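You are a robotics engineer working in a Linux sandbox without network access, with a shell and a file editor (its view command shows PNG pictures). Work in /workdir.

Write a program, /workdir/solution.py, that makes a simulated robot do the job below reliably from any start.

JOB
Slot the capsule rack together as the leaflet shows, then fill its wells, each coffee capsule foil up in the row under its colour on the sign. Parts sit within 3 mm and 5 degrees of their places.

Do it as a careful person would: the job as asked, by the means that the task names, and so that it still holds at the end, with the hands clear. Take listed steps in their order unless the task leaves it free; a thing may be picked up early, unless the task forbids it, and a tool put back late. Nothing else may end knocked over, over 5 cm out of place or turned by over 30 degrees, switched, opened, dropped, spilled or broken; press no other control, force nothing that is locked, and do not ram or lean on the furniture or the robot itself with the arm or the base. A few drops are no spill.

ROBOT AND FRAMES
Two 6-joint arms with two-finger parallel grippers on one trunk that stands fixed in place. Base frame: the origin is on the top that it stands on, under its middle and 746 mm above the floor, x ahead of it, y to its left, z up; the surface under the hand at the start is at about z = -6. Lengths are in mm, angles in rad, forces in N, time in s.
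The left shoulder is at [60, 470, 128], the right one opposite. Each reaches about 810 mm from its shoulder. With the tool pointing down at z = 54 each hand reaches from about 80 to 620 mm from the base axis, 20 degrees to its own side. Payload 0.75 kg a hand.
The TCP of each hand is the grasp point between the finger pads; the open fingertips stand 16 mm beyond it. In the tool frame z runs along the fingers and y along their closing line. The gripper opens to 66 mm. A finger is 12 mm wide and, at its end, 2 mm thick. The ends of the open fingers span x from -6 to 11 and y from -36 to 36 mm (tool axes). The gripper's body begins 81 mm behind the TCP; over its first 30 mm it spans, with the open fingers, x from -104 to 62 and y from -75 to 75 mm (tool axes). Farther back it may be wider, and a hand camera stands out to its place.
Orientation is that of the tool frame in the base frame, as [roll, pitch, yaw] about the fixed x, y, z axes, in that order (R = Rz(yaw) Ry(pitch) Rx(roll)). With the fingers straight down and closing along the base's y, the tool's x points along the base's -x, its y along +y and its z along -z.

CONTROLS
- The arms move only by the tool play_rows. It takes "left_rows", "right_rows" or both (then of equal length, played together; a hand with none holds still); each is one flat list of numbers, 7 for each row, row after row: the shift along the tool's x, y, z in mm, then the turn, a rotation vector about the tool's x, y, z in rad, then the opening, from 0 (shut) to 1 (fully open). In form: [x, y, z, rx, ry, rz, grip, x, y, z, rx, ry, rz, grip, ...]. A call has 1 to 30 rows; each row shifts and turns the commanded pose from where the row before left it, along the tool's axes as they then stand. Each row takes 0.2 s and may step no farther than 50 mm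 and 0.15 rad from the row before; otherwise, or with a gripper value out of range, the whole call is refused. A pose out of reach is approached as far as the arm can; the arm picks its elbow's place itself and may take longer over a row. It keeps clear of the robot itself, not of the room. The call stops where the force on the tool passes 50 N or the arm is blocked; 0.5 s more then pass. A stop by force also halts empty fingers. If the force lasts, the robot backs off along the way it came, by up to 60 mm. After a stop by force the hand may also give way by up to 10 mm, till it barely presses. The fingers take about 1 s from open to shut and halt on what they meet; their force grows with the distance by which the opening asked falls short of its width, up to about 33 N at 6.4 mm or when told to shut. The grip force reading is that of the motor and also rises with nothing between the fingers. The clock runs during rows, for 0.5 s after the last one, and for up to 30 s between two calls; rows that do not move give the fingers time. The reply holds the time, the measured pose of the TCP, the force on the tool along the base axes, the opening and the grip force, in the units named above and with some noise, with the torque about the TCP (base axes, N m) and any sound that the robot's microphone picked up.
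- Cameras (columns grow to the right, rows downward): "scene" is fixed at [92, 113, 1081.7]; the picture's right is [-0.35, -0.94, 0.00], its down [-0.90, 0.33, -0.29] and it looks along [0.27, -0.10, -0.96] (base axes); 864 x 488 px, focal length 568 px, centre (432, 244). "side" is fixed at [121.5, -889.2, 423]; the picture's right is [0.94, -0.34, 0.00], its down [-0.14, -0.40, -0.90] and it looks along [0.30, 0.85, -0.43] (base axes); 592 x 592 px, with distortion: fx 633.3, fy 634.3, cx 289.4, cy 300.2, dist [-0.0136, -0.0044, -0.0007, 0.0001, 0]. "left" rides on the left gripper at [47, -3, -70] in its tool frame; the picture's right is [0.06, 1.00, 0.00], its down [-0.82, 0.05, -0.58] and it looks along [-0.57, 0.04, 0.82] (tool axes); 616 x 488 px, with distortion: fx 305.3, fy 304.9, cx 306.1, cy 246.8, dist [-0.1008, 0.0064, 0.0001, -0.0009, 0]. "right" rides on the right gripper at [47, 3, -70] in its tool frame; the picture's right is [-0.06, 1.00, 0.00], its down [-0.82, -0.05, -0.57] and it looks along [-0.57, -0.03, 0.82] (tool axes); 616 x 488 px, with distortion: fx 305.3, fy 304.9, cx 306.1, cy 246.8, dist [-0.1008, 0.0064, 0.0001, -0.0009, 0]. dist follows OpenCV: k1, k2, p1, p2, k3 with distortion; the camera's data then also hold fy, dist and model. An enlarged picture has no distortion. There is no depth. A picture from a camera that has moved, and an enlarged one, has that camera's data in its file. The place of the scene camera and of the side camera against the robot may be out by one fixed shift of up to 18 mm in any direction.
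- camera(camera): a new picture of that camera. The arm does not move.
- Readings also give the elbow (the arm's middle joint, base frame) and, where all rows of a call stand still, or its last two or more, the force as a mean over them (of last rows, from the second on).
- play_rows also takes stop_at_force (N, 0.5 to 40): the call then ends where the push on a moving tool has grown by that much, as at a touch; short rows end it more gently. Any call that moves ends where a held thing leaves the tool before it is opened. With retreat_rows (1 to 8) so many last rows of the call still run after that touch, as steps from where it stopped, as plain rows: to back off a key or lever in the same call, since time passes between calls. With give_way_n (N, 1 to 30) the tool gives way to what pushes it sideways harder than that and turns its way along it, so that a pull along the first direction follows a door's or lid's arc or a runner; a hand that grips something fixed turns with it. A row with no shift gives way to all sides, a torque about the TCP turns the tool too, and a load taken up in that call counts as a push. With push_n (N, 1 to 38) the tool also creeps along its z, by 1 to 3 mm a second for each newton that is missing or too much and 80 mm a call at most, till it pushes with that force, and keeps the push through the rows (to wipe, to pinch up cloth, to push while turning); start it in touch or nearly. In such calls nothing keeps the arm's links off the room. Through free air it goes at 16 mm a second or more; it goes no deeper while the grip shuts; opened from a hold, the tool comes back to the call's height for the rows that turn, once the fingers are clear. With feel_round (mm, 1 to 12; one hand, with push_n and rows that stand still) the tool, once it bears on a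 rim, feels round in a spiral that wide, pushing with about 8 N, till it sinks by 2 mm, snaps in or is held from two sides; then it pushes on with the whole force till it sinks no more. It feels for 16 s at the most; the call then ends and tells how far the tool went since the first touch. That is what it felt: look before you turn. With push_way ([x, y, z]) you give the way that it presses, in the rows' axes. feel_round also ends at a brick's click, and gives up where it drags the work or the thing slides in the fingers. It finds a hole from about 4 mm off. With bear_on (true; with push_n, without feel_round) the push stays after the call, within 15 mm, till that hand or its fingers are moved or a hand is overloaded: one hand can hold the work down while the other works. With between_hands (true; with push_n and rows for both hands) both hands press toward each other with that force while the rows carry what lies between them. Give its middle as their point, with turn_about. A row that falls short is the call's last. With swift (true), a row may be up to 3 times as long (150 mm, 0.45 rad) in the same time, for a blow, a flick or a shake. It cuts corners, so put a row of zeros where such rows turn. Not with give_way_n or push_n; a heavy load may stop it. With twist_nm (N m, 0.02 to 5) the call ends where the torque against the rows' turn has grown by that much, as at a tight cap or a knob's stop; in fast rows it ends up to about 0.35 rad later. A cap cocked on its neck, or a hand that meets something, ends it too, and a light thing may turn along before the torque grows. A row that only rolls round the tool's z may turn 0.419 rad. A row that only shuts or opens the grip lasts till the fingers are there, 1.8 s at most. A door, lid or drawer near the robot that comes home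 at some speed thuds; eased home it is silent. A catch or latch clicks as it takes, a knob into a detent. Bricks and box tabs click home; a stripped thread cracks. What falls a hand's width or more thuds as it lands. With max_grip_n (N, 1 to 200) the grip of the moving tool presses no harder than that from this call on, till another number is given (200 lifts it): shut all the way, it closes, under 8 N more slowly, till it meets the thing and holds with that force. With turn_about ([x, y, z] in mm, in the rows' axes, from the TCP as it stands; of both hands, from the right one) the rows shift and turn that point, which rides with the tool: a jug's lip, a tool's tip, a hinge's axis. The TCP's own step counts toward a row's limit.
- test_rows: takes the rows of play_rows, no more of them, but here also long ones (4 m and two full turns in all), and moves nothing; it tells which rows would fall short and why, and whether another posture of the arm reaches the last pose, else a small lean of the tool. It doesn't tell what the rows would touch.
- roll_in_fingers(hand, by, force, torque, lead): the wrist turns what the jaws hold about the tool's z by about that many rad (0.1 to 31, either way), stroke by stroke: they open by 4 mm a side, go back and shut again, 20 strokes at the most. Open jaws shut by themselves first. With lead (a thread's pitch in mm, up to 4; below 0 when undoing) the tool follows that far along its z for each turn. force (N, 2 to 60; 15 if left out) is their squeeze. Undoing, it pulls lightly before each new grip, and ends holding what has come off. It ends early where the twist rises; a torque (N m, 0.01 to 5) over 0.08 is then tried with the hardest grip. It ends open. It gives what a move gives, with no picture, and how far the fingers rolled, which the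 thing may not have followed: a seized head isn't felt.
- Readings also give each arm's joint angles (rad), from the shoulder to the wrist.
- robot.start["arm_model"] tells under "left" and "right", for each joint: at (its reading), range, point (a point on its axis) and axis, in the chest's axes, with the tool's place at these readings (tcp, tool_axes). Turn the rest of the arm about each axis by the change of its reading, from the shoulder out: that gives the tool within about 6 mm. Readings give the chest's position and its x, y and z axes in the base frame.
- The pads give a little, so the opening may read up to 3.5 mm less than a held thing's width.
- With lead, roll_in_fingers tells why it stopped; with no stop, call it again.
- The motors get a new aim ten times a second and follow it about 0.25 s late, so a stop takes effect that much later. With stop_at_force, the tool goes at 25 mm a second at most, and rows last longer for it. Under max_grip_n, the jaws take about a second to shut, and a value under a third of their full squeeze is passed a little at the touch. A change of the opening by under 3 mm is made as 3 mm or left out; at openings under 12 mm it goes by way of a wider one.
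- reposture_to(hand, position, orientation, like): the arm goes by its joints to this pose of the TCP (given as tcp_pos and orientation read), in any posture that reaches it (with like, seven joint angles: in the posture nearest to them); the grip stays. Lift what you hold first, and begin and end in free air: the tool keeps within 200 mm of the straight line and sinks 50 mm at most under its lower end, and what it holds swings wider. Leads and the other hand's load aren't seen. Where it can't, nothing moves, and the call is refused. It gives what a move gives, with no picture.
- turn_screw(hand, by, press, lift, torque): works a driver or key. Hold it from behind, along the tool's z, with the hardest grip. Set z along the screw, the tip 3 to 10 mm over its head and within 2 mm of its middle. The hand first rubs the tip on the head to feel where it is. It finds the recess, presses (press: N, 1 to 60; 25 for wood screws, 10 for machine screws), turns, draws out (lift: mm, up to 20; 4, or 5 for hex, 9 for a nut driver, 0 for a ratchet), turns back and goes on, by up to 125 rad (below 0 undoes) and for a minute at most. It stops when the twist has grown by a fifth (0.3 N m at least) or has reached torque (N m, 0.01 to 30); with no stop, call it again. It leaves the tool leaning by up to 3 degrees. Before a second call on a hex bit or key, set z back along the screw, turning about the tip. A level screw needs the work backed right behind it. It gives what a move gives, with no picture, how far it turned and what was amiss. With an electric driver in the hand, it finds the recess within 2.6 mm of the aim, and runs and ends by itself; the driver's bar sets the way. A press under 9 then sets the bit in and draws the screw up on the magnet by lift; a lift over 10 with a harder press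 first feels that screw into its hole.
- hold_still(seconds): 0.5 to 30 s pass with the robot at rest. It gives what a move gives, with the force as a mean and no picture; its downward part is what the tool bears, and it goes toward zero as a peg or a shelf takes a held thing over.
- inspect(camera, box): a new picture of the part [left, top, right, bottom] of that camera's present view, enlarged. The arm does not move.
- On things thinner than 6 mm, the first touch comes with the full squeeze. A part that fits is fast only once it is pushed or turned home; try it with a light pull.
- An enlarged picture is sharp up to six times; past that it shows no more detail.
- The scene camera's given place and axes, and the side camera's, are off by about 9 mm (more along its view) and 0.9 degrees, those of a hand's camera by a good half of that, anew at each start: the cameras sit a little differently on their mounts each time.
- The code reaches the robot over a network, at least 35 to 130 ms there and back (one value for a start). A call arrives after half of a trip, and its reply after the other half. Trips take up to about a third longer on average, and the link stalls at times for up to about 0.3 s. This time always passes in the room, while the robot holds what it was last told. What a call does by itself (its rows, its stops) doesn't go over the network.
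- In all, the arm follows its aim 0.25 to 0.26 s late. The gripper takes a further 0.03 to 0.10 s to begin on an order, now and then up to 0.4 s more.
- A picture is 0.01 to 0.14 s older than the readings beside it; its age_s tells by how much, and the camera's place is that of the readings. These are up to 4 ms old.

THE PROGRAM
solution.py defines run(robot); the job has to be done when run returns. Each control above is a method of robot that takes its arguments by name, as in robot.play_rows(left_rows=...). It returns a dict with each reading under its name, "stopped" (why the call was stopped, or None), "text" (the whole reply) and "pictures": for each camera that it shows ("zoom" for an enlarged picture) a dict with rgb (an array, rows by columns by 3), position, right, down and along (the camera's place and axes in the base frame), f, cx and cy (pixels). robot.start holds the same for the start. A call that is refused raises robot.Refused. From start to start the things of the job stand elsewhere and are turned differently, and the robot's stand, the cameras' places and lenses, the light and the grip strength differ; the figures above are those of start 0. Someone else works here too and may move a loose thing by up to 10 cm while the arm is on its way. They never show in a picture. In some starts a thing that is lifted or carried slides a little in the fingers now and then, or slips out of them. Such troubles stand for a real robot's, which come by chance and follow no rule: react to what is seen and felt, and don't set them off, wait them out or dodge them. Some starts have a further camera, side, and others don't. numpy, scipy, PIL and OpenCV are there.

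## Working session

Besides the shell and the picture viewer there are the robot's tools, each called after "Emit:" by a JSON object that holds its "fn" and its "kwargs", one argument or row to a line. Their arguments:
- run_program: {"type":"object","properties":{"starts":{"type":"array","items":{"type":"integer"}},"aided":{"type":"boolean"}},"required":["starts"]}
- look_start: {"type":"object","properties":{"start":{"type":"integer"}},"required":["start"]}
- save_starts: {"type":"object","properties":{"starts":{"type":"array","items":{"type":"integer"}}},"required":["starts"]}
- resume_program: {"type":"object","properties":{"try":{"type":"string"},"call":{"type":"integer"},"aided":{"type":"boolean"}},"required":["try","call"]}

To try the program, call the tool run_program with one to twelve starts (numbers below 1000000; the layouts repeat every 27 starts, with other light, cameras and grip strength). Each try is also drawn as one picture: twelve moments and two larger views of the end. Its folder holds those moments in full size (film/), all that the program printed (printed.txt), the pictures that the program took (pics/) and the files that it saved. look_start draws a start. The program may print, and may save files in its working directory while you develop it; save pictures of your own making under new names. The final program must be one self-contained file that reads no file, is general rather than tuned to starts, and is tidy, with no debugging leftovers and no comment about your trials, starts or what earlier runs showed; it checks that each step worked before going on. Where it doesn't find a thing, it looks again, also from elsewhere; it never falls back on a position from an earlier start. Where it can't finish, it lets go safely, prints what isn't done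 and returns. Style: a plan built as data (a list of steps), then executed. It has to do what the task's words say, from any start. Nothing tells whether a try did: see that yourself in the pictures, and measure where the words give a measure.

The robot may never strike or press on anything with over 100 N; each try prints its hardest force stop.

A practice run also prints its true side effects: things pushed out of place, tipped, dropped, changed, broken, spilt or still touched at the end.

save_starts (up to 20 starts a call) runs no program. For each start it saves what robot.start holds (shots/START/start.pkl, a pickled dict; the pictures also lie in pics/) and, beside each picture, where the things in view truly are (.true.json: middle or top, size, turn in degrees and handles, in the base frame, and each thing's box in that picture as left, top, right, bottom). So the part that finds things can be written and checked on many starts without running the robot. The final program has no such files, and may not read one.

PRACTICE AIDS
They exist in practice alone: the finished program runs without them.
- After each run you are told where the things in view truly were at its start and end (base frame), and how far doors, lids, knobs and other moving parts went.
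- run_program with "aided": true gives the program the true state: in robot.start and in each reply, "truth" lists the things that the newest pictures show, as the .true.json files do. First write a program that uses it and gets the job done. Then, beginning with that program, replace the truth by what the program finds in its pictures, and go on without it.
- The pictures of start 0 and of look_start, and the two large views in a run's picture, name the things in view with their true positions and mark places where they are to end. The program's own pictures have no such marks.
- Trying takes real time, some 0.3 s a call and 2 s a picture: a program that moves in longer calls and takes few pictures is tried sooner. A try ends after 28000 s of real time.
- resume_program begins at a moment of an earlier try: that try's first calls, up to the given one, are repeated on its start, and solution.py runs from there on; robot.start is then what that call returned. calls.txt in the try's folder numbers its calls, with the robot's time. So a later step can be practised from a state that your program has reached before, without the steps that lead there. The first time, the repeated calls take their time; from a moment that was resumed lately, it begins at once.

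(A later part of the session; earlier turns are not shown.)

```bash
cd /workdir && cat p/h_skills.py p/i_plan.py p/z_dbg.py
```

```text
# ------------------------------------------------------------------------------------ skills

class Worker:
    """Carries out the steps of the plan."""

    def __init__(self, robot):
        self.world = World(robot)
        self.planner = Planner(self.world)
        self.belief, self.arms = self.world.belief, self.world.arms
        self.done = {"foot": self.world.foot}
        self.current = None

    def move(self, arm, goal):
        way = self.planner.route(arm, goal)
        if way is None:
            snapshot(self, "noway", (arm, goal))  #DBG
            raise Trouble(f"there is no clear way for the {arm.hand} arm")
        arm.travel(way)

    def rest_posture(self, arm):
        return tucked([0.9 if arm.hand == "left" else -0.9, 0, 0, 0, 0, 0])

    def park(self, arm):
        if abs(arm.q - self.rest_posture(arm)).max() > 0.15:
            self.move(arm, self.rest_posture(arm))

    def clear_view(self):
        for arm in self.arms:
            arm.travel([arm.q - (0, 0.25, 0, 0, 0, 0), tucked(arm.q), self.rest_posture(arm)])

    def survey(self):
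        world = self.world
        world.find(world.scene, [world.foot, world.holder])
        world.find_mat()
        self.search([t for t in (world.foot, world.holder, *world.parts[len(RACKED):]) if t.parent is None])

    def search(self, things):
        """Finds things with the scene camera, or else with the hand cameras from all over the table."""
        world = self.world
        missing = things and world.find(world.scene, things)
        spots = [world.mat.pose() @ shift(x, y) for x in (-260, -60, 130) for y in (-380, -190, 0, 190, 380)]
        while missing and spots:
            spots.sort(key=lambda T: -norm((T - missing[0].pose())[:2, 3]))
            square = apply(spots.pop(), FOOT.corners[1::2])
            arm = self.arms[int(square[:, Y].mean() < 0)]
            if self.watch(arm, square, ranges=[(300, 450)]):
                missing = world.find(arm.camera, missing)
                self.park(arm)
        if missing:
            raise Trouble("not found: " + ", ".join(thing.name for thing in missing))

    def withdraw(self):
        """Takes both hands up and out of the way, with what they still hold."""
        for arm in self.arms:
            arm.note(self.world.robot.hold_still(seconds=0.5))
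            part = self.world.held_by(arm)
            if part and not self.holds(arm, part):
                part.T, part.parent, part = part.pose(), None, None
            if not part and not arm.opening:
                arm.load = arm.NO_LOAD
                arm.grip(arm.width + 8)
            solids, load = self.planner.obstacles([arm, part]), part and (part.T, part.shape)
            if self.planner.clearance(arm, arm.q[None], arm.width, solids, load)[0] < 11:
                arm.glide(self.above(arm, arm.tool.pose()), 6)
        for arm in sorted(self.arms, key=lambda arm: -arm.tool.pose()[Z, 3]):
            self.park(arm)

    def take_stock(self):
        """Looks whether everything is where it is thought to be, and finds anew what isn't."""
        world = self.world
        self.withdraw()
        astray = world.missed([world.foot, *world.things[2:]], [world.scene])
        if not any(part.parent is world.foot for part in world.parts):
            self.search([world.foot])
        elif world.foot in astray:
            world.loosen(world.foot, spread((30, 30, 0), (0, 0, 0.15)))
        for thing in world.things:
            if thing not in world.loose and thing.parent not in [arm.tool for arm in self.arms] and thing is not world.holder:
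                world.loosen(thing, spread((0.5, 0.5, 0.5 * (thing is not world.foot)), 0))
                if world.look(world.scene, [thing])[thing] is False and thing is not world.foot:
                    thing.T, thing.parent = thing.pose(), None
        for name, part in list(self.done.items()):
            if part in world.parts and (part.parent is None or not self.sits(part)):
                log("UNSEAT", name, part.parent)  #DBG
                del self.done[name]
                part.seat = None
        self.search([part for part in world.parts if part.parent is None
                     or part in world.loose and (part in astray or part is self.current)])

    def recover(self):
        if "calibration" in self.done:
            self.take_stock()

    def calibrate(self):
        """Each hand looks at the foot and at a part on its side, from postures that differ much."""
        world, rewind = self.world, self.belief.bookmark()
        world.record = []
        dump(world)  #DBG
        for arm in self.arms:
            shelves = [part for part in world.things if part.shape is SHELF]
            near = min([world.holder] + shelves, key=lambda t: norm(t.pose()[:2, 3] - SHOULDER[arm.hand][:2, 3] - (400, 0)))
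            good = 0
            for thing, count in ((world.foot, 6), (near, 2)):
                views = self.planner.vantages(arm, apply(thing.pose(), thing.shape.corners[1::2]), (200, 340))
                most = max((share for _, share in views), default=0)
                views = [q for q, share in views if share >= 0.7 * most]
                chosen = []
                while views and len(chosen) < count:
                    views.sort(key=lambda q: norm((np.array([arm.q, *chosen]) - q) * (2, 2, 2, 1.5, 1.5, 0.6), axis=1).min())
                    chosen.append(views.pop())
                while chosen:
                    chosen.sort(key=lambda q: -abs(q - arm.q).max())
                    way = self.planner.route(arm, chosen.pop())
                    if way is not None:
                        arm.travel(way)
                        good += bool(world.look(arm.camera, [thing], margin=45 if good < 2 else 15)[thing])
            self.park(arm)
        world.replay(rewind)
        world.unpack_holder()
        dump(world)  #DBG

    def watch(self, arm, points, facing=None, extra=(), ranges=((170, 270), (250, 420))):
        """Brings the arm's camera to where it sees these points well; False if there is no such place."""
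        arm.opening = arm.FULL_OPENING
        for distances in ranges:
            views = self.planner.vantages(arm, points, distances, facing, extra)
            for q, share in sorted(views, key=lambda view: 0.02 * norm(view[0] - arm.q) - view[1])[:4]:
                way = self.planner.route(arm, q) if share > 0.35 else None
                if way is not None:
                    arm.travel(way)
                    return True
        return False

    def read_sign(self):
        sign = self.done["sign"]
        spots = np.array([np.linspace(p.mean(0) - (18, 0, 0), p.mean(0) + (18, 0, 0), 12) for p in PATCHES])
        for arm in self.arms:
            if self.watch(arm, apply(sign.pose(), np.vstack(spots)), -sign.pose()[:3, Y]):
                picture = self.world.photograph(arm.camera, apply(sign.pose(), 1.2 * SIGN.corners))
                self.world.measure(picture, sign)
                colours = [picture.flavour(apply(inv(arm.camera.pose()) @ sign.pose(), row)) for row in spots]
                log("sign", colours)  #DBG
                if set(colours) == set(HUES):
                    return colours
                self.park(arm)
        raise Trouble("the sign couldn't be read")

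    def above(self, arm, T):
        """The tool's pose straight above T that is in the clear."""
        part = self.world.held_by(arm)
        lift = self.planner.way_up(arm, T, max(arm.opening, arm.width if part else 0),
                                   self.planner.obstacles([part, *self.arms]), part and (part.T, part.shape))
        return shift(z=lift or 30) @ T

    def holds(self, arm, part):
        return abs(arm.width - HANDLING[part.shape].width) < 5 + 3 * (part.shape is CAPSULE) - 2 * (part.shape in (RAIL, SIGN))

    def close_on(self, arm, part, grasp):
        handling = HANDLING[part.shape]
        arm.grip(0, max_grip_n=handling.force)
        if not self.holds(arm, part):
            arm.grip(handling.opening)
            raise Trouble(f"the fingers missed the {part.name}")
        on_part = adjoint(grasp)
        self.world.loosen(part, on_part @ spread((0.7, 1.2, 0.5), (0.02, 0.02, 0.015)) @ on_part.T)
        self.belief.attach(part, arm.tool)
        arm.load = (handling.mass, part.T[:3, 3])

    def let_go(self, arm, part, support):
        self.belief.attach(part, support)
        arm.load = arm.NO_LOAD
        arm.grip(HANDLING[part.shape].opening - 3)
        self.world.loosen(part, spread(1, (0.03, 0.03 if part.shape is CAPSULE else 0.01, 0.01)))

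    def pick(self, arm, part, grasp):
        """Takes the part up; if it turns out to lie otherwise than was planned for, the hand stays above it."""
        log("PICK", arm.hand, part.name, log6(grasp @ DOWN) * U, "at", part.pose()[:3, 3])  #DBG
        world, planned = self.world, part.pose()
        self.park(world.other(arm))
        arm.opening = HANDLING[part.shape].opening
        self.move(arm, arm.joints_for(self.above(arm, planned @ grasp)))
        near = [t for t in world.loose if t.shape.distance(apply(inv(t.pose()) @ planned @ grasp, [(0, 0, 0)])) < 130]
        for thing in world.missed([t for t in near if t is not part], [world.scene, arm.camera]):
            raise Trouble(f"the {thing.name} isn't where it was")
        if not world.look(arm.camera, [part])[part]:
            raise Trouble(f"the {part.name} isn't where it was")
        if norm(apply(part.pose() @ grasp, (0, 0, -60)) - apply(planned @ grasp, (0, 0, -60))) > 7:
            return
        over = shift(z=14 if part.shape in (SHELF, CAPSULE) else 20)
        arm.glide(over @ part.pose() @ grasp)
        if not world.look(arm.camera, [part])[part]:
            raise Trouble(f"the {part.name} isn't where it was")
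        tolerance = np.array([1.2, 1, 1.5, 0.03, 0.03, 0.02])
        arm.steer(arm.tool, over @ part.pose() @ grasp, 1.5 * tolerance, 3)
        arm.glide(shift(z=1) @ part.pose() @ grasp, 6)
        arm.steer(arm.tool, part.pose() @ grasp, tolerance, 4)
        self.close_on(arm, part, grasp)
        arm.glide(self.above(arm, arm.tool.pose()), 6)
        self.check_hold(arm, part)

    def check_hold(self, arm, part, doubt=1):
        """Sees how the part sits in the fingers, between which it may have slid or turned."""
        if not self.holds(arm, part):
            raise Trouble(f"the {part.name} has left the fingers")
        for scale in (doubt, 10):
            on_part = adjoint(inv(part.T) @ shift(z=12))
            slide = spread((0.7 * scale, 0.2, 0.7 * scale), (0.01, 0.03 * scale, 0.005))
            self.world.loosen(part, on_part @ slide @ on_part.T)
            if self.world.look(arm.camera, [part])[part] is not False:
                log("   in hand", log6(inv(part.T) @ DOWN) * U, arm.width)  #DBG
                return
        raise Trouble(f"the {part.name} isn't seen in the fingers")

    def aim(self, arm, part, T):
        """Of the poses in which the part looks like T, the one that suits the arm best."""
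        found = self.planner.direct([arm], part, None, T)
        if not found:
            raise Trouble(f"the {arm.hand} arm can't bring the {part.name} to its place")
        return found[2] @ part.T

    def put_down(self, arm, part, place):
        log("PUT", arm.hand, part.name, place[:3, 3])  #DBG
        place = place @ self.aim(arm, part, place)
        self.move(arm, arm.joints_for(self.above(arm, place @ inv(part.T))))
        self.check_hold(arm, part)
        arm.glide(shift(z=6) @ place @ inv(part.T))
        arm.glide(shift(z=-2.5) @ place @ inv(part.T), 3, free=False)
        self.let_go(arm, part, self.world.ground)
        arm.glide(self.above(arm, arm.tool.pose()), 8)
        self.world.look(arm.camera, [part])

    def hand_over(self, giver, part, grasp, meeting):
        log("HANDOVER", giver.hand, part.name, log6(grasp @ DOWN) * U, log6(meeting) * U)  #DBG
        taker = self.world.other(giver)
        self.move(giver, giver.joints_for(meeting @ inv(part.T)))
        self.check_hold(giver, part)
        self.world.look(self.world.scene, [part])
        taker.opening = HANDLING[part.shape].opening
        self.move(taker, taker.joints_for(part.pose() @ grasp @ shift(z=-60)))
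        for back in (35, 0):
            self.world.look(taker.camera, [part])
            taker.glide(part.pose() @ grasp @ shift(z=-back), 8)
            taker.steer(taker.tool, part.pose() @ grasp @ shift(z=-back), np.array([2, 1, 2, 0.03, 0.04, 0.02]), 4)
        self.close_on(taker, part, grasp)
        giver.load = giver.NO_LOAD
        giver.grip(HANDLING[part.shape].opening)
        giver.glide(giver.tool.pose() @ shift(z=-60), 10)
        self.park(giver)
        self.check_hold(taker, part)

    def seat_of(self, part):
        support, T = part.seat
        return support.pose() @ T

    def sits(self, part):
        """Whether the part is at its place, and all the way down."""
        error = inv(self.seat_of(part)) @ part.pose()
        proud = (apply(error, part.shape.corners) - part.shape.corners)[:, Z].max()
        return norm(error[:3, 3]) < 2.8 and proud < 3.5 and error[Z, Z] > np.cos(np.radians(5))

    def lower(self, arm, part, T):
        """Lowers the held part toward T, a few millimetres at a time, until something bears it."""
        height = np.inf
        while height - (height := (part.pose() - T)[Z, 3]) > 2.5 and height > 0.5:
            arm.glide(shift(z=max(height - 9, -3)) @ T @ inv(part.T), 3, free=False)

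    def insert(self, arm, part, guides):
        """Lowers the held part into its seat, watching it against the parts that guide it."""
        log("INSERT", arm.hand, part.name)  #DBG
        world, handling, helper = self.world, HANDLING[part.shape], self.world.other(arm)
        symmetry = self.aim(arm, part, self.seat_of(part))
        sole = Node("sole", part, shift(z=part.shape.bounds[0, Z]))
        cameras = [arm.camera, world.scene]

        def goal(height):
            return shift(z=height) @ self.seat_of(part) @ symmetry

        def observe():
            sights = [world.look(camera, [part], guides, margin=30) for camera in cameras]
            log("   off", log6(inv(goal(0) @ sole.T) @ sole.pose()) * U, "+-", np.sqrt(np.diag(self.belief.expect(guides[0], part)[1])) * U)  #DBG
            for thing in (guides[0], part):
                if {sight[thing] for sight in sights} - {None} == {False}:
                    raise Trouble(f"the {thing.name} isn't where it should be")

        self.move(arm, arm.joints_for(self.above(arm, goal(0) @ inv(part.T))))
        self.check_hold(arm, part)
        if part.shape is not CAPSULE:
            rim = part.shape.points(22)
            rim = apply(goal(handling.entry + 3), rim[rim[:, Z] < rim[:, Z].min() + 1])
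            if self.watch(helper, rim, extra=arm.solids(arm.joints_for(goal(0) @ inv(part.T)))):
                cameras.append(helper.camera)
        for attempt in range(4):
            observe()
            arm.glide(goal(handling.entry + 6) @ inv(part.T), 6)
            observe()
            arm.steer(sole, goal(handling.entry) @ sole.T, handling.tolerance, 12, hover=4.5)
            observe()  #DBG
            # The first millimetres are made by the shoulder alone, as that lands the truest.
            dip = (goal(handling.entry - 2.5) - part.pose())[Z, 3] / arm.motions(sole)[Z, 1]
            arm.follow([arm.q + (0, share * dip, 0, 0, 0, 0) for share in (0.4, 0.7, 1)], free=False)
            log("   dip", log6(inv(goal(0) @ sole.T) @ sole.pose()) * U)  #DBG
            self.lower(arm, part, goal(0))
            log("   down", log6(inv(goal(0) @ sole.T) @ sole.pose()) * U)  #DBG
            self.check_hold(arm, part)
            observe()
            if self.sits(part):
                break
            log("AGAIN")  #DBG
            arm.glide(goal(handling.entry + 10) @ inv(part.T), 4)
            self.check_hold(arm, part, doubt=5)
            world.loosen(world.foot, spread((1, 1, 0), (0, 0, 0.005)))
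        else:
            raise Trouble(f"the {part.name} doesn't go in")
        self.let_go(arm, part, guides[0])
        arm.glide(self.above(arm, arm.tool.pose()), 6)
        observe()
        if not self.sits(part):
            raise Trouble(f"the {part.name} hasn't stayed in its seat")

    def bring(self, part, guides):
        """Takes the part to its seat, by way of the other hand or of a stopover where one arm can't."""
        planner = self.planner
        for _ in range(8):
            holder, seat = [arm for arm in self.arms if part.parent is arm.tool], self.seat_of(part)
            direct = planner.direct(holder or self.arms, part, part.pose(), seat)
            if direct and holder:
                return self.insert(holder[0], part, guides)
            if direct:
                self.pick(direct[1], part, direct[2])
            elif part.shape in (SHELF, CAPSULE):
                found = planner.stopover(holder or self.arms, part, seat)
                if not found:
                    break
                if holder:
                    self.put_down(found[1], part, found[3])
                else:
                    self.pick(found[1], part, found[2])
            else:
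                options = [(*option, arm) for arm in holder or self.arms if (option := planner.handover(arm, part, seat))]
                if not options:
                    break
                _, first, second, meeting, giver = min(options, key=lambda option: option[0])
                if holder:
                    self.hand_over(giver, part, second, meeting)
                else:
                    self.pick(giver, part, first)
        raise Trouble(f"no way was found to bring the {part.name} to its place")

    def fit(self, shape, support, T, guides=(), column=None):
        """Fits a part of this shape at T on its support; a capsule has the colour of its column."""
        guides = [self.done[name] for name in (support, *guides)]
        colour, seat = None if column is None else self.done["reading the sign"][column], guides[0].pose() @ T
        free = [part for part in self.world.things
                if part.shape is shape and part.colour == colour and part not in self.done.values()]
        if self.current not in free:
            free.sort(key=lambda part: norm((part.pose() - seat)[:3, 3]))
            self.current = next((p for p in free if self.planner.direct(self.arms, p, p.pose(), seat)), free[0])
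        self.current.seat = guides[0], T
        self.bring(self.current, guides)
        return self.current
# -------------------------------------------------------------------------------------- plan

Step = collections.namedtuple("Step", "name action arguments", defaults=[()])
ATTEMPTS = 5


def make_plan():
    """The leaflet's steps. A part is given by its shape, what bears it, its pose on that, and what guides it."""
    level, sides = 77.0, ("left side", "right side")
    rows = list(zip(("top", "second", "third", "bottom"), PINS[::-1], TREADS[::-1]))
    return [
        Step("clearing the view", Worker.clear_view),
        Step("survey", Worker.survey),
        Step("calibration", Worker.calibrate),
        *(Step(side, Worker.fit, (SIDE, "foot", shift(x, 0, level) @ turn(Z, np.pi / 2)))
          for side, x in zip(sides, (-SPAN, SPAN))),
        Step("rail", Worker.fit, (RAIL, "foot", shift(0, RAIL_SLOT, level - 15), sides)),
        Step("sign", Worker.fit, (SIGN, "foot", shift(0, SIGN_SLOT, level + 79), sides)),
        *(Step(f"{row} shelf", Worker.fit, (SHELF, "foot", shift(0, y, level + z + 8), sides)) for row, y, z in rows),
        Step("reading the sign", Worker.read_sign),
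        *(Step(f"capsule {k + 1} of the {row} shelf", Worker.fit, (CAPSULE, f"{row} shelf", shift(x, 0, 20 - WELL_DEPTH), (), k))
          for row, _, _ in rows for k, x in enumerate(WELLS)),
        Step("last look", Worker.take_stock),
    ]


def run(robot):
    robot = Counted(robot)  #DBG
    worker, plan, failures = Worker(robot), make_plan(), collections.Counter()
    if "from" in OPT: worker = restore(OPT["from"][0] + "/s/%s.pkl" % OPT["from"][1], robot)[0]  #DBG
    while (left := [step for step in plan if step.name not in worker.done]) and failures[left[0].name] < ATTEMPTS:
        name, action, arguments = left[0]
        k = [s.name for s in plan].index(name); failures[name] += OPT.pop("recover", 0)  #DBG
        if k >= OPT.get("steps", 99): break  #DBG
        log("=====", "%d_%d" % (k, failures[name]), name, "cpu %.0f" % time.process_time(), "calls", robot.calls); snapshot(worker, "%d_%d" % (k, failures[name]))  #DBG
        try:
            if failures[name]:
                worker.recover()
            worker.done[name] = action(worker, *arguments)
        except (Trouble, robot.Refused) as trouble:
            print(f"{name}: {trouble}")
            log("TROUBLE", trouble)  #DBG
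            failures[name] += 1
    flush()  #DBG
    print("Not done: " + left[0].name if left else "The rack is built and filled.")
import os, pickle, time
np.set_printoptions(precision=1, suppress=True, linewidth=200)
U = np.array([1, 1, 1, 1e3, 1e3, 1e3])
DBG = dict(f=None, n=0, img=None, t=0.0, dir=None, save=True)
def _p(name):
    if DBG['dir'] is None: DBG['dir'] = os.getcwd()
    return os.path.join(DBG['dir'], name)
def log(*a):
    if not DBG['save']:
        if DBG.get('echo'): print(*a)
        return
    with open(_p('log.txt'), 'a') as f: print('%6.1f' % DBG['t'], *a, file=f)
def trace(arm, target, before, told, free, n):
    DBG['t'] = arm.reply['time']
    if not DBG['save']: return
    extra = [l for l in arm.reply['text'].split('\n') if not l.startswith(('time', 'left', 'right', 'chest'))]
    if extra: log('TEXT', extra)
    with open(_p('trace.pkl'), 'ab') as f: pickle.dump((DBG['t'], arm.hand, target, before, arm.q, told - arm.joints.reading, arm.ways, free, n, arm.load, arm.width, arm.reply[arm.hand + '_force']), f)
def flush():
    if DBG['img'] is not None and DBG['save']:
        os.makedirs(_p('o'), exist_ok=True)
        cv2.imwrite(_p('o/%03d.jpg' % DBG['n']), DBG['img'][..., ::-1], [cv2.IMWRITE_JPEG_QUALITY, 92, cv2.IMWRITE_JPEG_SAMPLING_FACTOR, 0x111111])
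def shot(world, camera, data):
    flush(); DBG['n'] += 1; DBG['img'] = np.array(data['rgb']).copy()
def seen(world, pic, thing, fit, jump, surprise):
    log('     #%d' % DBG['n'], pic.camera.name, thing.name, '%.2f/%d' % (fit.score, fit.count), *(['REJECT'] if jump is None else [jump * U, '%.0f' % surprise + '!' * int(surprise > 30)]))
    if DBG['img'] is None: return
    back = inv(pic.camera.pose())
    P = pic.visible(thing.shape, fit.T, [(back @ T, s) for T, s in world.solids([thing]) if s is not HAND_BODY or norm((back @ T)[:3, 3]) > 120], 3)[0]
    for u in pic.pixels(apply(fit.T, P)).astype(int): DBG['img'][u[1], u[0]] = (255, 0, 0) if jump is None else (0, 255, 0)
import json
OPT = json.load(open('/workdir/opt.json'))
cv2.setNumThreads(1)
def dump(world):
    for a in world.arms: log('CAL', a.hand, a.joints.offset * 1e3, log6(inv(HAND_CAMERA[a.hand]) @ a.camera.T) * U, log6(a.joints.parent.T) * U)
    if DBG['save']: pickle.dump({t.name: t.pose() for t in world.things + [world.mat]}, open(_p('layout.pkl'), 'wb'))
def snapshot(worker, tag, extra=None):
    if not DBG['save']: return
    names = {id(v): k for k, v in globals().items() if isinstance(v, Shape) or (isinstance(v, type) and v.__module__ == Shape.__module__)}
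    names[id(worker.world.robot)] = '@robot'
    class P(pickle.Pickler):
        def persistent_id(s, o): return '@none' if isinstance(o, Picture) else names.get(id(o))
    os.makedirs(_p('s'), exist_ok=True)
    with open(_p('s/%s.pkl' % tag), 'wb') as f: P(f).dump((worker, extra))
def restore(path, robot=None):
    class L(pickle.Unpickler):
        def persistent_load(s, k): return robot if k == '@robot' else None if k == '@none' else globals()[k]
    return L(open(path, 'rb')).load()
class Counted:
    def __init__(s, robot): s.robot = robot; s.start = robot.start; s.Refused = robot.Refused; s.calls = 0
    def __getattr__(s, k):
        f = getattr(s.robot, k)
        def g(**a):
            s.calls += 1
            return f(**a)
        return g
```

View /workdir/start0/pics/000_scene.png

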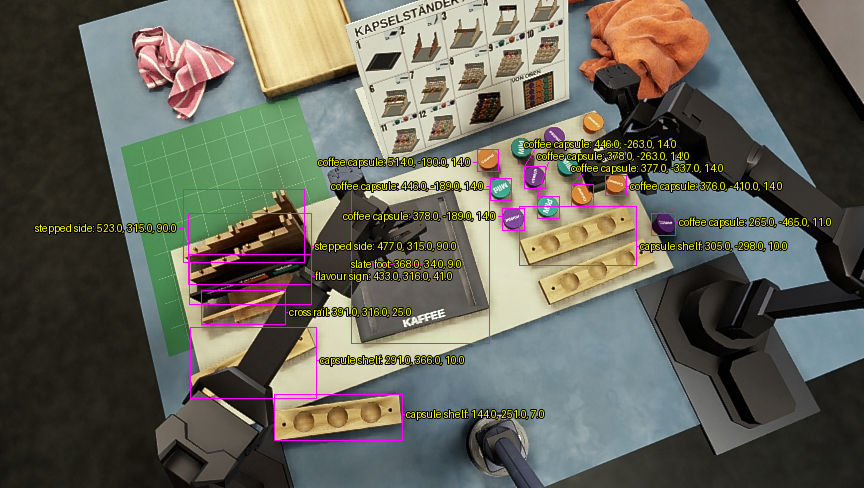

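```bash
cd /workdir && cat src/dbg.py && cat build.py ed.py lg sh mock.py && ls runs && cat t25.py t24.py && cat solution.py | head -80
```

```text
import sys;sys.path[:0]=['/workdir','/workdir/src']
import os;os.environ['OPENBLAS_NUM_THREADS']='1'
import pickle,time
from sol import *
from viz import grid
np.set_printoptions(precision=2,suppress=True,linewidth=170)
U=np.array([1,1,1,1e3,1e3,1e3])
def campose(p):
    T=shift(*p['position']);u,_,v=np.linalg.svd(np.column_stack([p['right'],p['down'],p['along']]));T[:3,:3]=u@v;return T
def paint(img,pic,shape,T,solids=(),col=(0,255,0),k=1):
    P,_,_=pic.visible(shape,T,solids,3/k)
    for u in (pic.pixels(apply(T,P))*k).astype(int): img[u[1],u[0]]=col
    return img
def data(s,r='007'): return pickle.load(open(f'/workdir/runs/{r}_start{s}/data.pkl','rb'))
def shapefit(model,g,views,sigs=(4,3,2,1.5,1,1,.7,.7),prior=3.0):
    """views: dict(pic,T,cov,solids)"""
    g=np.array(g,float);g0=g.copy()
    for sig in sigs:
        sh=model(g);ds=[model(g+0.01*e) for e in np.eye(len(g))]
        H=np.eye(len(g))/prior**2;b=(g0-g)/prior**2
        for v in views:
            pic=v['pic'];v.setdefault('T0',v['T']);so=v.get('solids',())
            f=pic.refine(sh,v['T'],v['T0'],v['cov'],so);v['T']=f.T;v['score']=f.score
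            if not f.count: continue
            eye=inv(f.T)[:3,3];E=sh.edges_from(eye);dE=np.array([(d.edges_from(eye)-E)/.01 for d in ds])
            P,A,e=pic.visible(sh,f.T,so,5);t=(norm(P-E[e,0],axis=1)/norm(E[e,1]-E[e,0],axis=1))[:,None]
            u,n,J=pic.linearise(f.T,P,A);J=np.einsum('ni,nij->nj',n,J);r,q=pic.nearest_edges(u,n,sig)
            Jg=np.einsum('nj,gnj->ng',J[:,:3],dE[:,e,0]*(1-t)+dE[:,e,1]*t)
            w=q/edge_variance(u,n,e,norm(J[:,:3],axis=1))/(1+(r/sig)**2)**2
            Ai=np.linalg.inv((J.T*w)@J+np.linalg.inv(v['cov']));C=(Jg.T*w)@J
            H+=(Jg.T*w)@Jg-C@Ai@C.T;b+=(Jg.T*w)@r-C@Ai@((J.T*w)@r-np.linalg.inv(v['cov'])@log6(inv(v['T0'])@f.T))
        g=g+np.linalg.solve(H,b)
    return g,np.sqrt(np.diag(np.linalg.inv(H))),np.array([v['score'] for v in views])
def truths(S):
    TR={}
    for t in S['truth']: TR.setdefault(t['name'],[]).append(shift(*t['centre'])@turn(Z,np.radians(t['yaw'])))
    return TR
def own(h,w=66): return [(inv(HAND_CAMERA[h]),fingers(w)[0]),(inv(HAND_CAMERA[h]),fingers(max(w-10,0))[0])]
import json,glob
def loadpic(run,n):
    """n-th picture (as numbered in log.txt) of a run"""
    f=sorted(glob.glob(f'/workdir/runs/{run}/pics/*_zoom.png'),key=lambda f:int(os.path.basename(f).split('_')[0]))[n-1]
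    d=json.load(open(f[:-4]+'.json'));d['rgb']=cv2.imread(f)[...,::-1].copy();return d
def sheet(run,ns,cols=3,w=432,out='/tmp/a.png'):
    ims=[]
    for n in ns:
        r,k=(run,n) if isinstance(n,int) else n
        im=cv2.imread(f'/workdir/runs/{r}/o/{k:03d}.jpg');im=cv2.resize(im,(w,int(w*im.shape[0]/im.shape[1])),interpolation=cv2.INTER_AREA)
        c=np.zeros((int(w*.8),w,3),np.uint8);c[:im.shape[0]]=im[:c.shape[0]];cv2.putText(c,str(k) if r==run else f'{r[9:]}:{k}',(3,16),0,.6,(0,255,255),2);ims.append(c)
    while len(ims)%cols: ims.append(ims[0]*0)
    cv2.imwrite(out,np.vstack([np.hstack(ims[i:i+cols]) for i in range(0,len(ims),cols)]))
def loadtrace(run):
    f=open(f'/workdir/runs/{run}/trace.pkl','rb');L=[]
    while True:
        try:L.append(pickle.load(f))
        except EOFError:return L
def forces(run,lo=0,hi=1e9,thr=22):
    for t,h,tg,b,q,lead,ways,free,n,load,w,F in loadtrace(run):
        if lo<=t<=hi and (norm(F)>thr or (free and abs(q-tg).max()>.03)):print('%.1f'%t,h,'free' if free else 'contact','err',((q-tg)*1e3).round(),'F',F,'tcp',forward(h,q)[:3,3].round())
import glob,sys,re
final='final' in sys.argv
out=[]
for f in sorted(glob.glob('/workdir/p/*.py')):
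    if final and f.endswith('_dbg.py'): continue
    out.append(''.join(l for l in open(f) if not(final and '#DBG' in l)).strip('\n')+'\n')
txt='\n\n'.join(out)
open('/workdir/sol.py','w').write(txt)
if 'lib' not in sys.argv: open('/workdir/solution.py','w').write(txt)
compile(txt,'sol','exec');print(txt.count('\n'),'lines')
def sub(f,a,b):
    import glob
    f=glob.glob('/workdir/p/'+f+'_*.py')[0]
    s=open(f).read();assert s.count(a)==1,(f,a,s.count(a));open(f,'w').write(s.replace(a,b))
def cut(f,a,b,new):
    """replace from the start of a up to (not including) b"""
    import glob
    f=glob.glob('/workdir/p/'+f+'_*.py')[0]
    s=open(f).read();assert s.count(a)==1,(f,a,s.count(a));i=s.index(a);j=s.index(b,i+1) if b else len(s);open(f,'w').write(s[:i]+new+s[j:])
#!/bin/bash
# lg run t0 t1 [all]
awk -v a=$2 -v b=$3 '$1>=a && $1<=b' /workdir/runs/$1/log.txt | { if [ -z "$4" ]; then grep -v "     #.*[0-9]$" ; else cat; fi; } | sed 's/ +- .*//; s/  */ /g; s/\[ /[/; s/ \]/]/; s/capsule/c/g' | cut -c1-150
#!/usr/bin/env python
import sys;sys.path.insert(0,'/workdir/src')
from dbg import *
a=sys.argv;ns=[int(x) if ':' not in x else (x.split(':')[0],int(x.split(':')[1])) for x in a[2:]]
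sheet(a[1],ns,*((2,620) if len(ns)<=4 else (3,432)))
import sys;sys.path.insert(0,'/workdir/src')
from dbg import *
import sol,glob
DBG['save']=False
class Fake:
    def __init__(s): s.start=pickle.load(open('shots/0/start.pkl','rb'))
def make(path):
    wk=Worker(Fake());w=wk.world;L=pickle.load(open(path,'rb'));w.ground.T=shift(z=L['mat'][2,3])
    for t in [w.mat,w.foot,w.holder]+w.parts[4:]:
        t.parent=w.ground;t.T=inv(w.ground.T)@L[t.name];w.belief.add(t,spread(.1,.001))
    for a in w.arms:a.joints.read(wk.rest_posture(a))
    return wk
ROWS=[0]
def play(s,P,W,free=True,**k):
    assert leeway(np.array(P)).min()>-.06,leeway(np.array(P)).min()
    s.joints.read(P[-1]+(0 if free else np.array([0,-.004,0,0,0,0])));ROWS[0]+=len(P)+3
    if s.opening:s.width=s.opening
def close_on(s,arm,part,grasp):
    arm.opening=0;arm.width=HANDLING[part.shape].width;s.belief.attach(part,arm.tool)
def grip(s,o,**k): s.opening=s.width=o
Arm.play=play;Arm.grip=grip;Worker.close_on=close_on
World.look=lambda s,c,things,also=(),margin=0:{t:True for t in [*things,*also]}
World.missed=lambda *a:[]
Worker.sits=lambda s,p:True
World.replay=lambda s,p:None
def rs(s):
    sign=s.done['sign']
    if not any(s.watch(a,apply(sign.pose(),np.vstack(PATCHES)),-sign.pose()[:3,1]) for a in s.arms):print('NOSIGN')
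    return list(HUES)
Worker.read_sign=rs
OUT=[]
def lg(*a):
    if a[0] in('PICK','HANDOVER'):OUT.append(a[0][0].lower()+a[1][0].upper()+'%d'%np.degrees(np.arccos(min(1,exp6(a[3]/U)[2,2]))+.01))
    if a[0] in('PUT','NOVIEW'):OUT.append(a[0])
sol.log=lg
if __name__=='__main__':
  for path in sys.argv[1:]:
    wk=make(path);t=time.time();OUT.clear();ROWS[0]=0
    for k,(title,act,args) in list(enumerate(make_plan()))[2:-1]:
        OUT.append('|')
        try: wk.done[title]=act(wk,*args)
        except Trouble as e: OUT.append(f'TROUBLE {title}: {e}');break
    print(path,'%.0fs cpu %.0fs sim'%(time.time()-t,ROWS[0]*.2),' '.join(OUT))
003_start2
004_start2
005_start16
005_start3
006_start3
007_start12
007_start29
007_start3
007_start35
007_start6
007_start9
008_start3
009_start3
010_start3
011_start0
011_start1
011_start12
011_start2
011_start20
011_start3
011_start5
011_start9
012_start2
import sys;sys.path.insert(0,'/workdir/src')
from dbg import *
import matplotlib;matplotlib.use('Agg');import matplotlib.pyplot as plt
fig,ax=plt.subplots(4,3,figsize=(14,10))
for c,(run,hand) in enumerate((('011_start1','left'),('011_start2','left'),('011_start20','left'))):
    L=[x for x in loadtrace(run) if x[1]==hand];i=np.arange(len(L))
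    lead=np.array([x[5] for x in L])*1e3;mv=np.array([(x[4]-x[3]) for x in L])*1e3;w=np.array([x[6] for x in L]);fr=np.array([x[7] for x in L]);q=np.array([x[4] for x in L])
    for r,j in enumerate((0,1,2,4)):
        for s,col in((1,'r'),(-1,'b')):
            m=fr&(w[:,j]==s)&(mv[:,j]*s>2);ax[r,c].plot(i[m],lead[m,j],col+'.')
        ax[r,c].set_title(f'{run} j{j}');ax[r,c].grid()
    ax[2,c].plot(i,q[:,2]*20,'k',lw=.5);ax[2,c].set_ylim(-50,50);ax[3,c].set_ylim(-25,25);ax[1,c].set_ylim(-70,30);ax[0,c].set_ylim(-10,10)
plt.tight_layout();plt.savefig('/tmp/a.png',dpi=85)
import sys;sys.path.insert(0,'/workdir/src')
from dbg import *
np.set_printoptions(precision=1)
for t,h,tg,b,q,lead,ways,free,n,load,w,F in loadtrace('011_start2'):
    if 226<t<237 and h=='left':print('%.1f'%t,'want',(tg-b)*1e3,'got',(q-b)*1e3,'lead',lead*1e3,'q2 %.2f'%q[2])
R=[]
for r in glob.glob('runs/011_*'):
    for t,h,tg,b,q,lead,ways,free,n,load,w,F in loadtrace(r[5:]):
        if free and n==1 and abs(tg-b).max()<.05:R.append(np.r_[q[2],(tg-b)*1e3,(q-b)*1e3])
R=np.array(R);print(len(R))
for lo,hi in((0,.6),(.6,.9),(.9,1.4),(1.4,3)):
    S=R[(R[:,0]>lo)&(R[:,0]<=hi)];W=S[:,1:7];G=S[:,7:];m=abs(W)>.02
    print(lo,hi,len(S),'moved: bias',np.array([((G-W)*np.sign(W))[m[:,j],j].mean() for j in range(6)]),'sd',np.array([((G-W)*np.sign(W))[m[:,j],j].std() for j in range(6)]),'idle sd',np.array([G[~m[:,j],j].std() for j in range(6)]))
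"""Slots the capsule rack together and fills its wells.

Edge models of the parts are fitted to the pictures. One Kalman filter holds the poses of all
parts together with the errors of the cameras and of the joint readings, so that a part in the
hand can be steered against its seat. Lengths are in mm, angles in rad, poses are 4 x 4 matrices.
"""
import collections
import functools
import itertools

import cv2
import numpy as np
from scipy.linalg import block_diag
from scipy.spatial import cKDTree
from scipy.spatial.transform import Rotation

# ---------------------------------------------------------------------------------- geometry

X, Y, Z = 0, 1, 2
I4 = np.eye(4)
norm = np.linalg.norm


def turn(axis, angle):
    """Rotation about a coordinate axis; an array of angles gives an array of poses."""
    T = np.tile(I4, np.shape(angle) + (1, 1))
    i, j = (axis + 1) % 3, (axis + 2) % 3
    T[..., i, i] = T[..., j, j] = np.cos(angle)
    T[..., j, i] = np.sin(angle)
    T[..., i, j] = -T[..., j, i]
    return T


def shift(x=0.0, y=0.0, z=0.0):
    p = np.stack(np.broadcast_arrays(x, y, z), -1)
    T = np.tile(I4, p.shape[:-1] + (1, 1))
    T[..., :3, 3] = p
    return T


def inv(T):
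    return np.linalg.inv(T)


def apply(T, points):
    moved = np.asarray(points, float) @ np.swapaxes(T[..., :3, :3], -1, -2)
    return moved + (T[..., None, :3, 3] if np.ndim(points) > 1 else T[..., :3, 3])


def exp6(v):
    """Pose from a shift and a rotation vector."""
    v = np.asarray(v, float)
    T = shift(v[..., 0], v[..., 1], v[..., 2])
    T[..., :3, :3] = Rotation.from_rotvec(v[..., 3:]).as_matrix()
    return T


def log6(T):
    return np.concatenate([T[..., :3, 3], Rotation.from_matrix(T[..., :3, :3]).as_rotvec()], -1)


def adjoint(T):
    """Maps a small motion given in the frame T to the frame that T is given in."""
    R, (x, y, z) = T[:3, :3], T[:3, 3]
    A = np.zeros((6, 6))
    A[:3, :3] = A[3:, 3:] = R
    A[:3, 3:] = np.array([[0, -z, y], [z, 0, -x], [-y, x, 0]]) @ R
    return A


def spread(shifts, turns):
    """Covariance of a pose from its standard deviations."""
    return np.diag(np.r_[np.ones(3) * shifts, np.ones(3) * turns] ** 2)


def unit(v):
    return v / (norm(v, axis=-1, keepdims=True) + 1e-12)


def yaw_of(T):
```

```bash
cd /workdir && tail -50 solution.py; cat runs/012_start2/printed.txt | head -90; cat runs/012_start2/log.txt | head -90
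```

```text
def dump(world):
    for a in world.arms: log('CAL', a.hand, a.joints.offset * 1e3, log6(inv(HAND_CAMERA[a.hand]) @ a.camera.T) * U, log6(a.joints.parent.T) * U)
    if DBG['save']: pickle.dump({t.name: t.pose() for t in world.things + [world.mat]}, open(_p('layout.pkl'), 'wb'))
def snapshot(worker, tag, extra=None):
    if not DBG['save']: return
    names = {id(v): k for k, v in globals().items() if isinstance(v, Shape) or (isinstance(v, type) and v.__module__ == Shape.__module__)}
    names[id(worker.world.robot)] = '@robot'
    class P(pickle.Pickler):
        def persistent_id(s, o): return '@none' if isinstance(o, Picture) else names.get(id(o))
    os.makedirs(_p('s'), exist_ok=True)
    with open(_p('s/%s.pkl' % tag), 'wb') as f: P(f).dump((worker, extra))
def restore(path, robot=None):
    class L(pickle.Unpickler):
        def persistent_load(s, k): return robot if k == '@robot' else None if k == '@none' else globals()[k]
    return L(open(path, 'rb')).load()
class Counted:
    def __init__(s, robot): s.robot = robot; s.start = robot.start; s.Refused = robot.Refused; s.calls = 0
    def __getattr__(s, k):
        f = getattr(s.robot, k)
        def g(**a):
            s.calls += 1
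            return f(**a)
        return g

def run(robot):
    w=World(robot);arm=w.arms[0];h='left'
    q0=np.array([-.5,.75,.58,0,1.3,0.]);arm.travel([q0-(0,.3,0,0,0,0),q0]);OUT=[]
    c0=inverse(h,arm.command);c0[2]-=.006
    def rec(tag,c):
        OUT.append((tag,c.copy(),arm.joints.reading.copy(),np.array(arm.reply['left_joint angles']),arm.reply['time'],arm.reply['left_force']))
    def rows(tag,c,n=1,z=0):
        R=[]
        for q in np.linspace(inverse(h,arm.command),c,n+1)[1:]:
            T=forward(h,q);R+=[*log6(inv(arm.command)@T).round(9).tolist(),1.];arm.command=T
        arm.note(robot.play_rows(left_rows=R+[0,0,0,0,0,0,1.]*z));rec(tag,c)
    def rep(tag,c):
        T=arm.command=forward(h,c)
        arm.note(robot.reposture_to(hand=h,position=T[:3,3].tolist(),orientation=Rotation.from_matrix(T[:3,:3]).as_euler('xyz').tolist()));rec(tag,c)
    e=np.eye(6)
    for k in range(8):rows('zero',c0)
    for k in range(8):rows('tiny',c0+e[5]*1e-4*(k%2))
    for k in range(8):rows('roll',c0+e[5]*2e-2*(k%2))
    for k in range(8):rows('sh1',c0-e[1]*.04*(1-k%2))
    for k in range(8):rows('sh8',c0-e[1]*.04*(1-k%2),8)
    for k in range(8):rows('sh1z',c0-e[1]*.04*(1-k%2),1,4)
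    for k in range(6):rep('rep0',c0)
    for k in range(8):rep('repsh',c0-e[1]*.04*(1-k%2))
    for j in(0,2,4):
        for k in list(range(10))+list(range(8,-1,-1)):rep('rep%d'%j+'s',c0+e[j]*.002*k*(1+(j==2)))
    pickle.dump(OUT,open('out.pkl','wb'))cat: runs/012_start2/log.txt: No such file or directory
```

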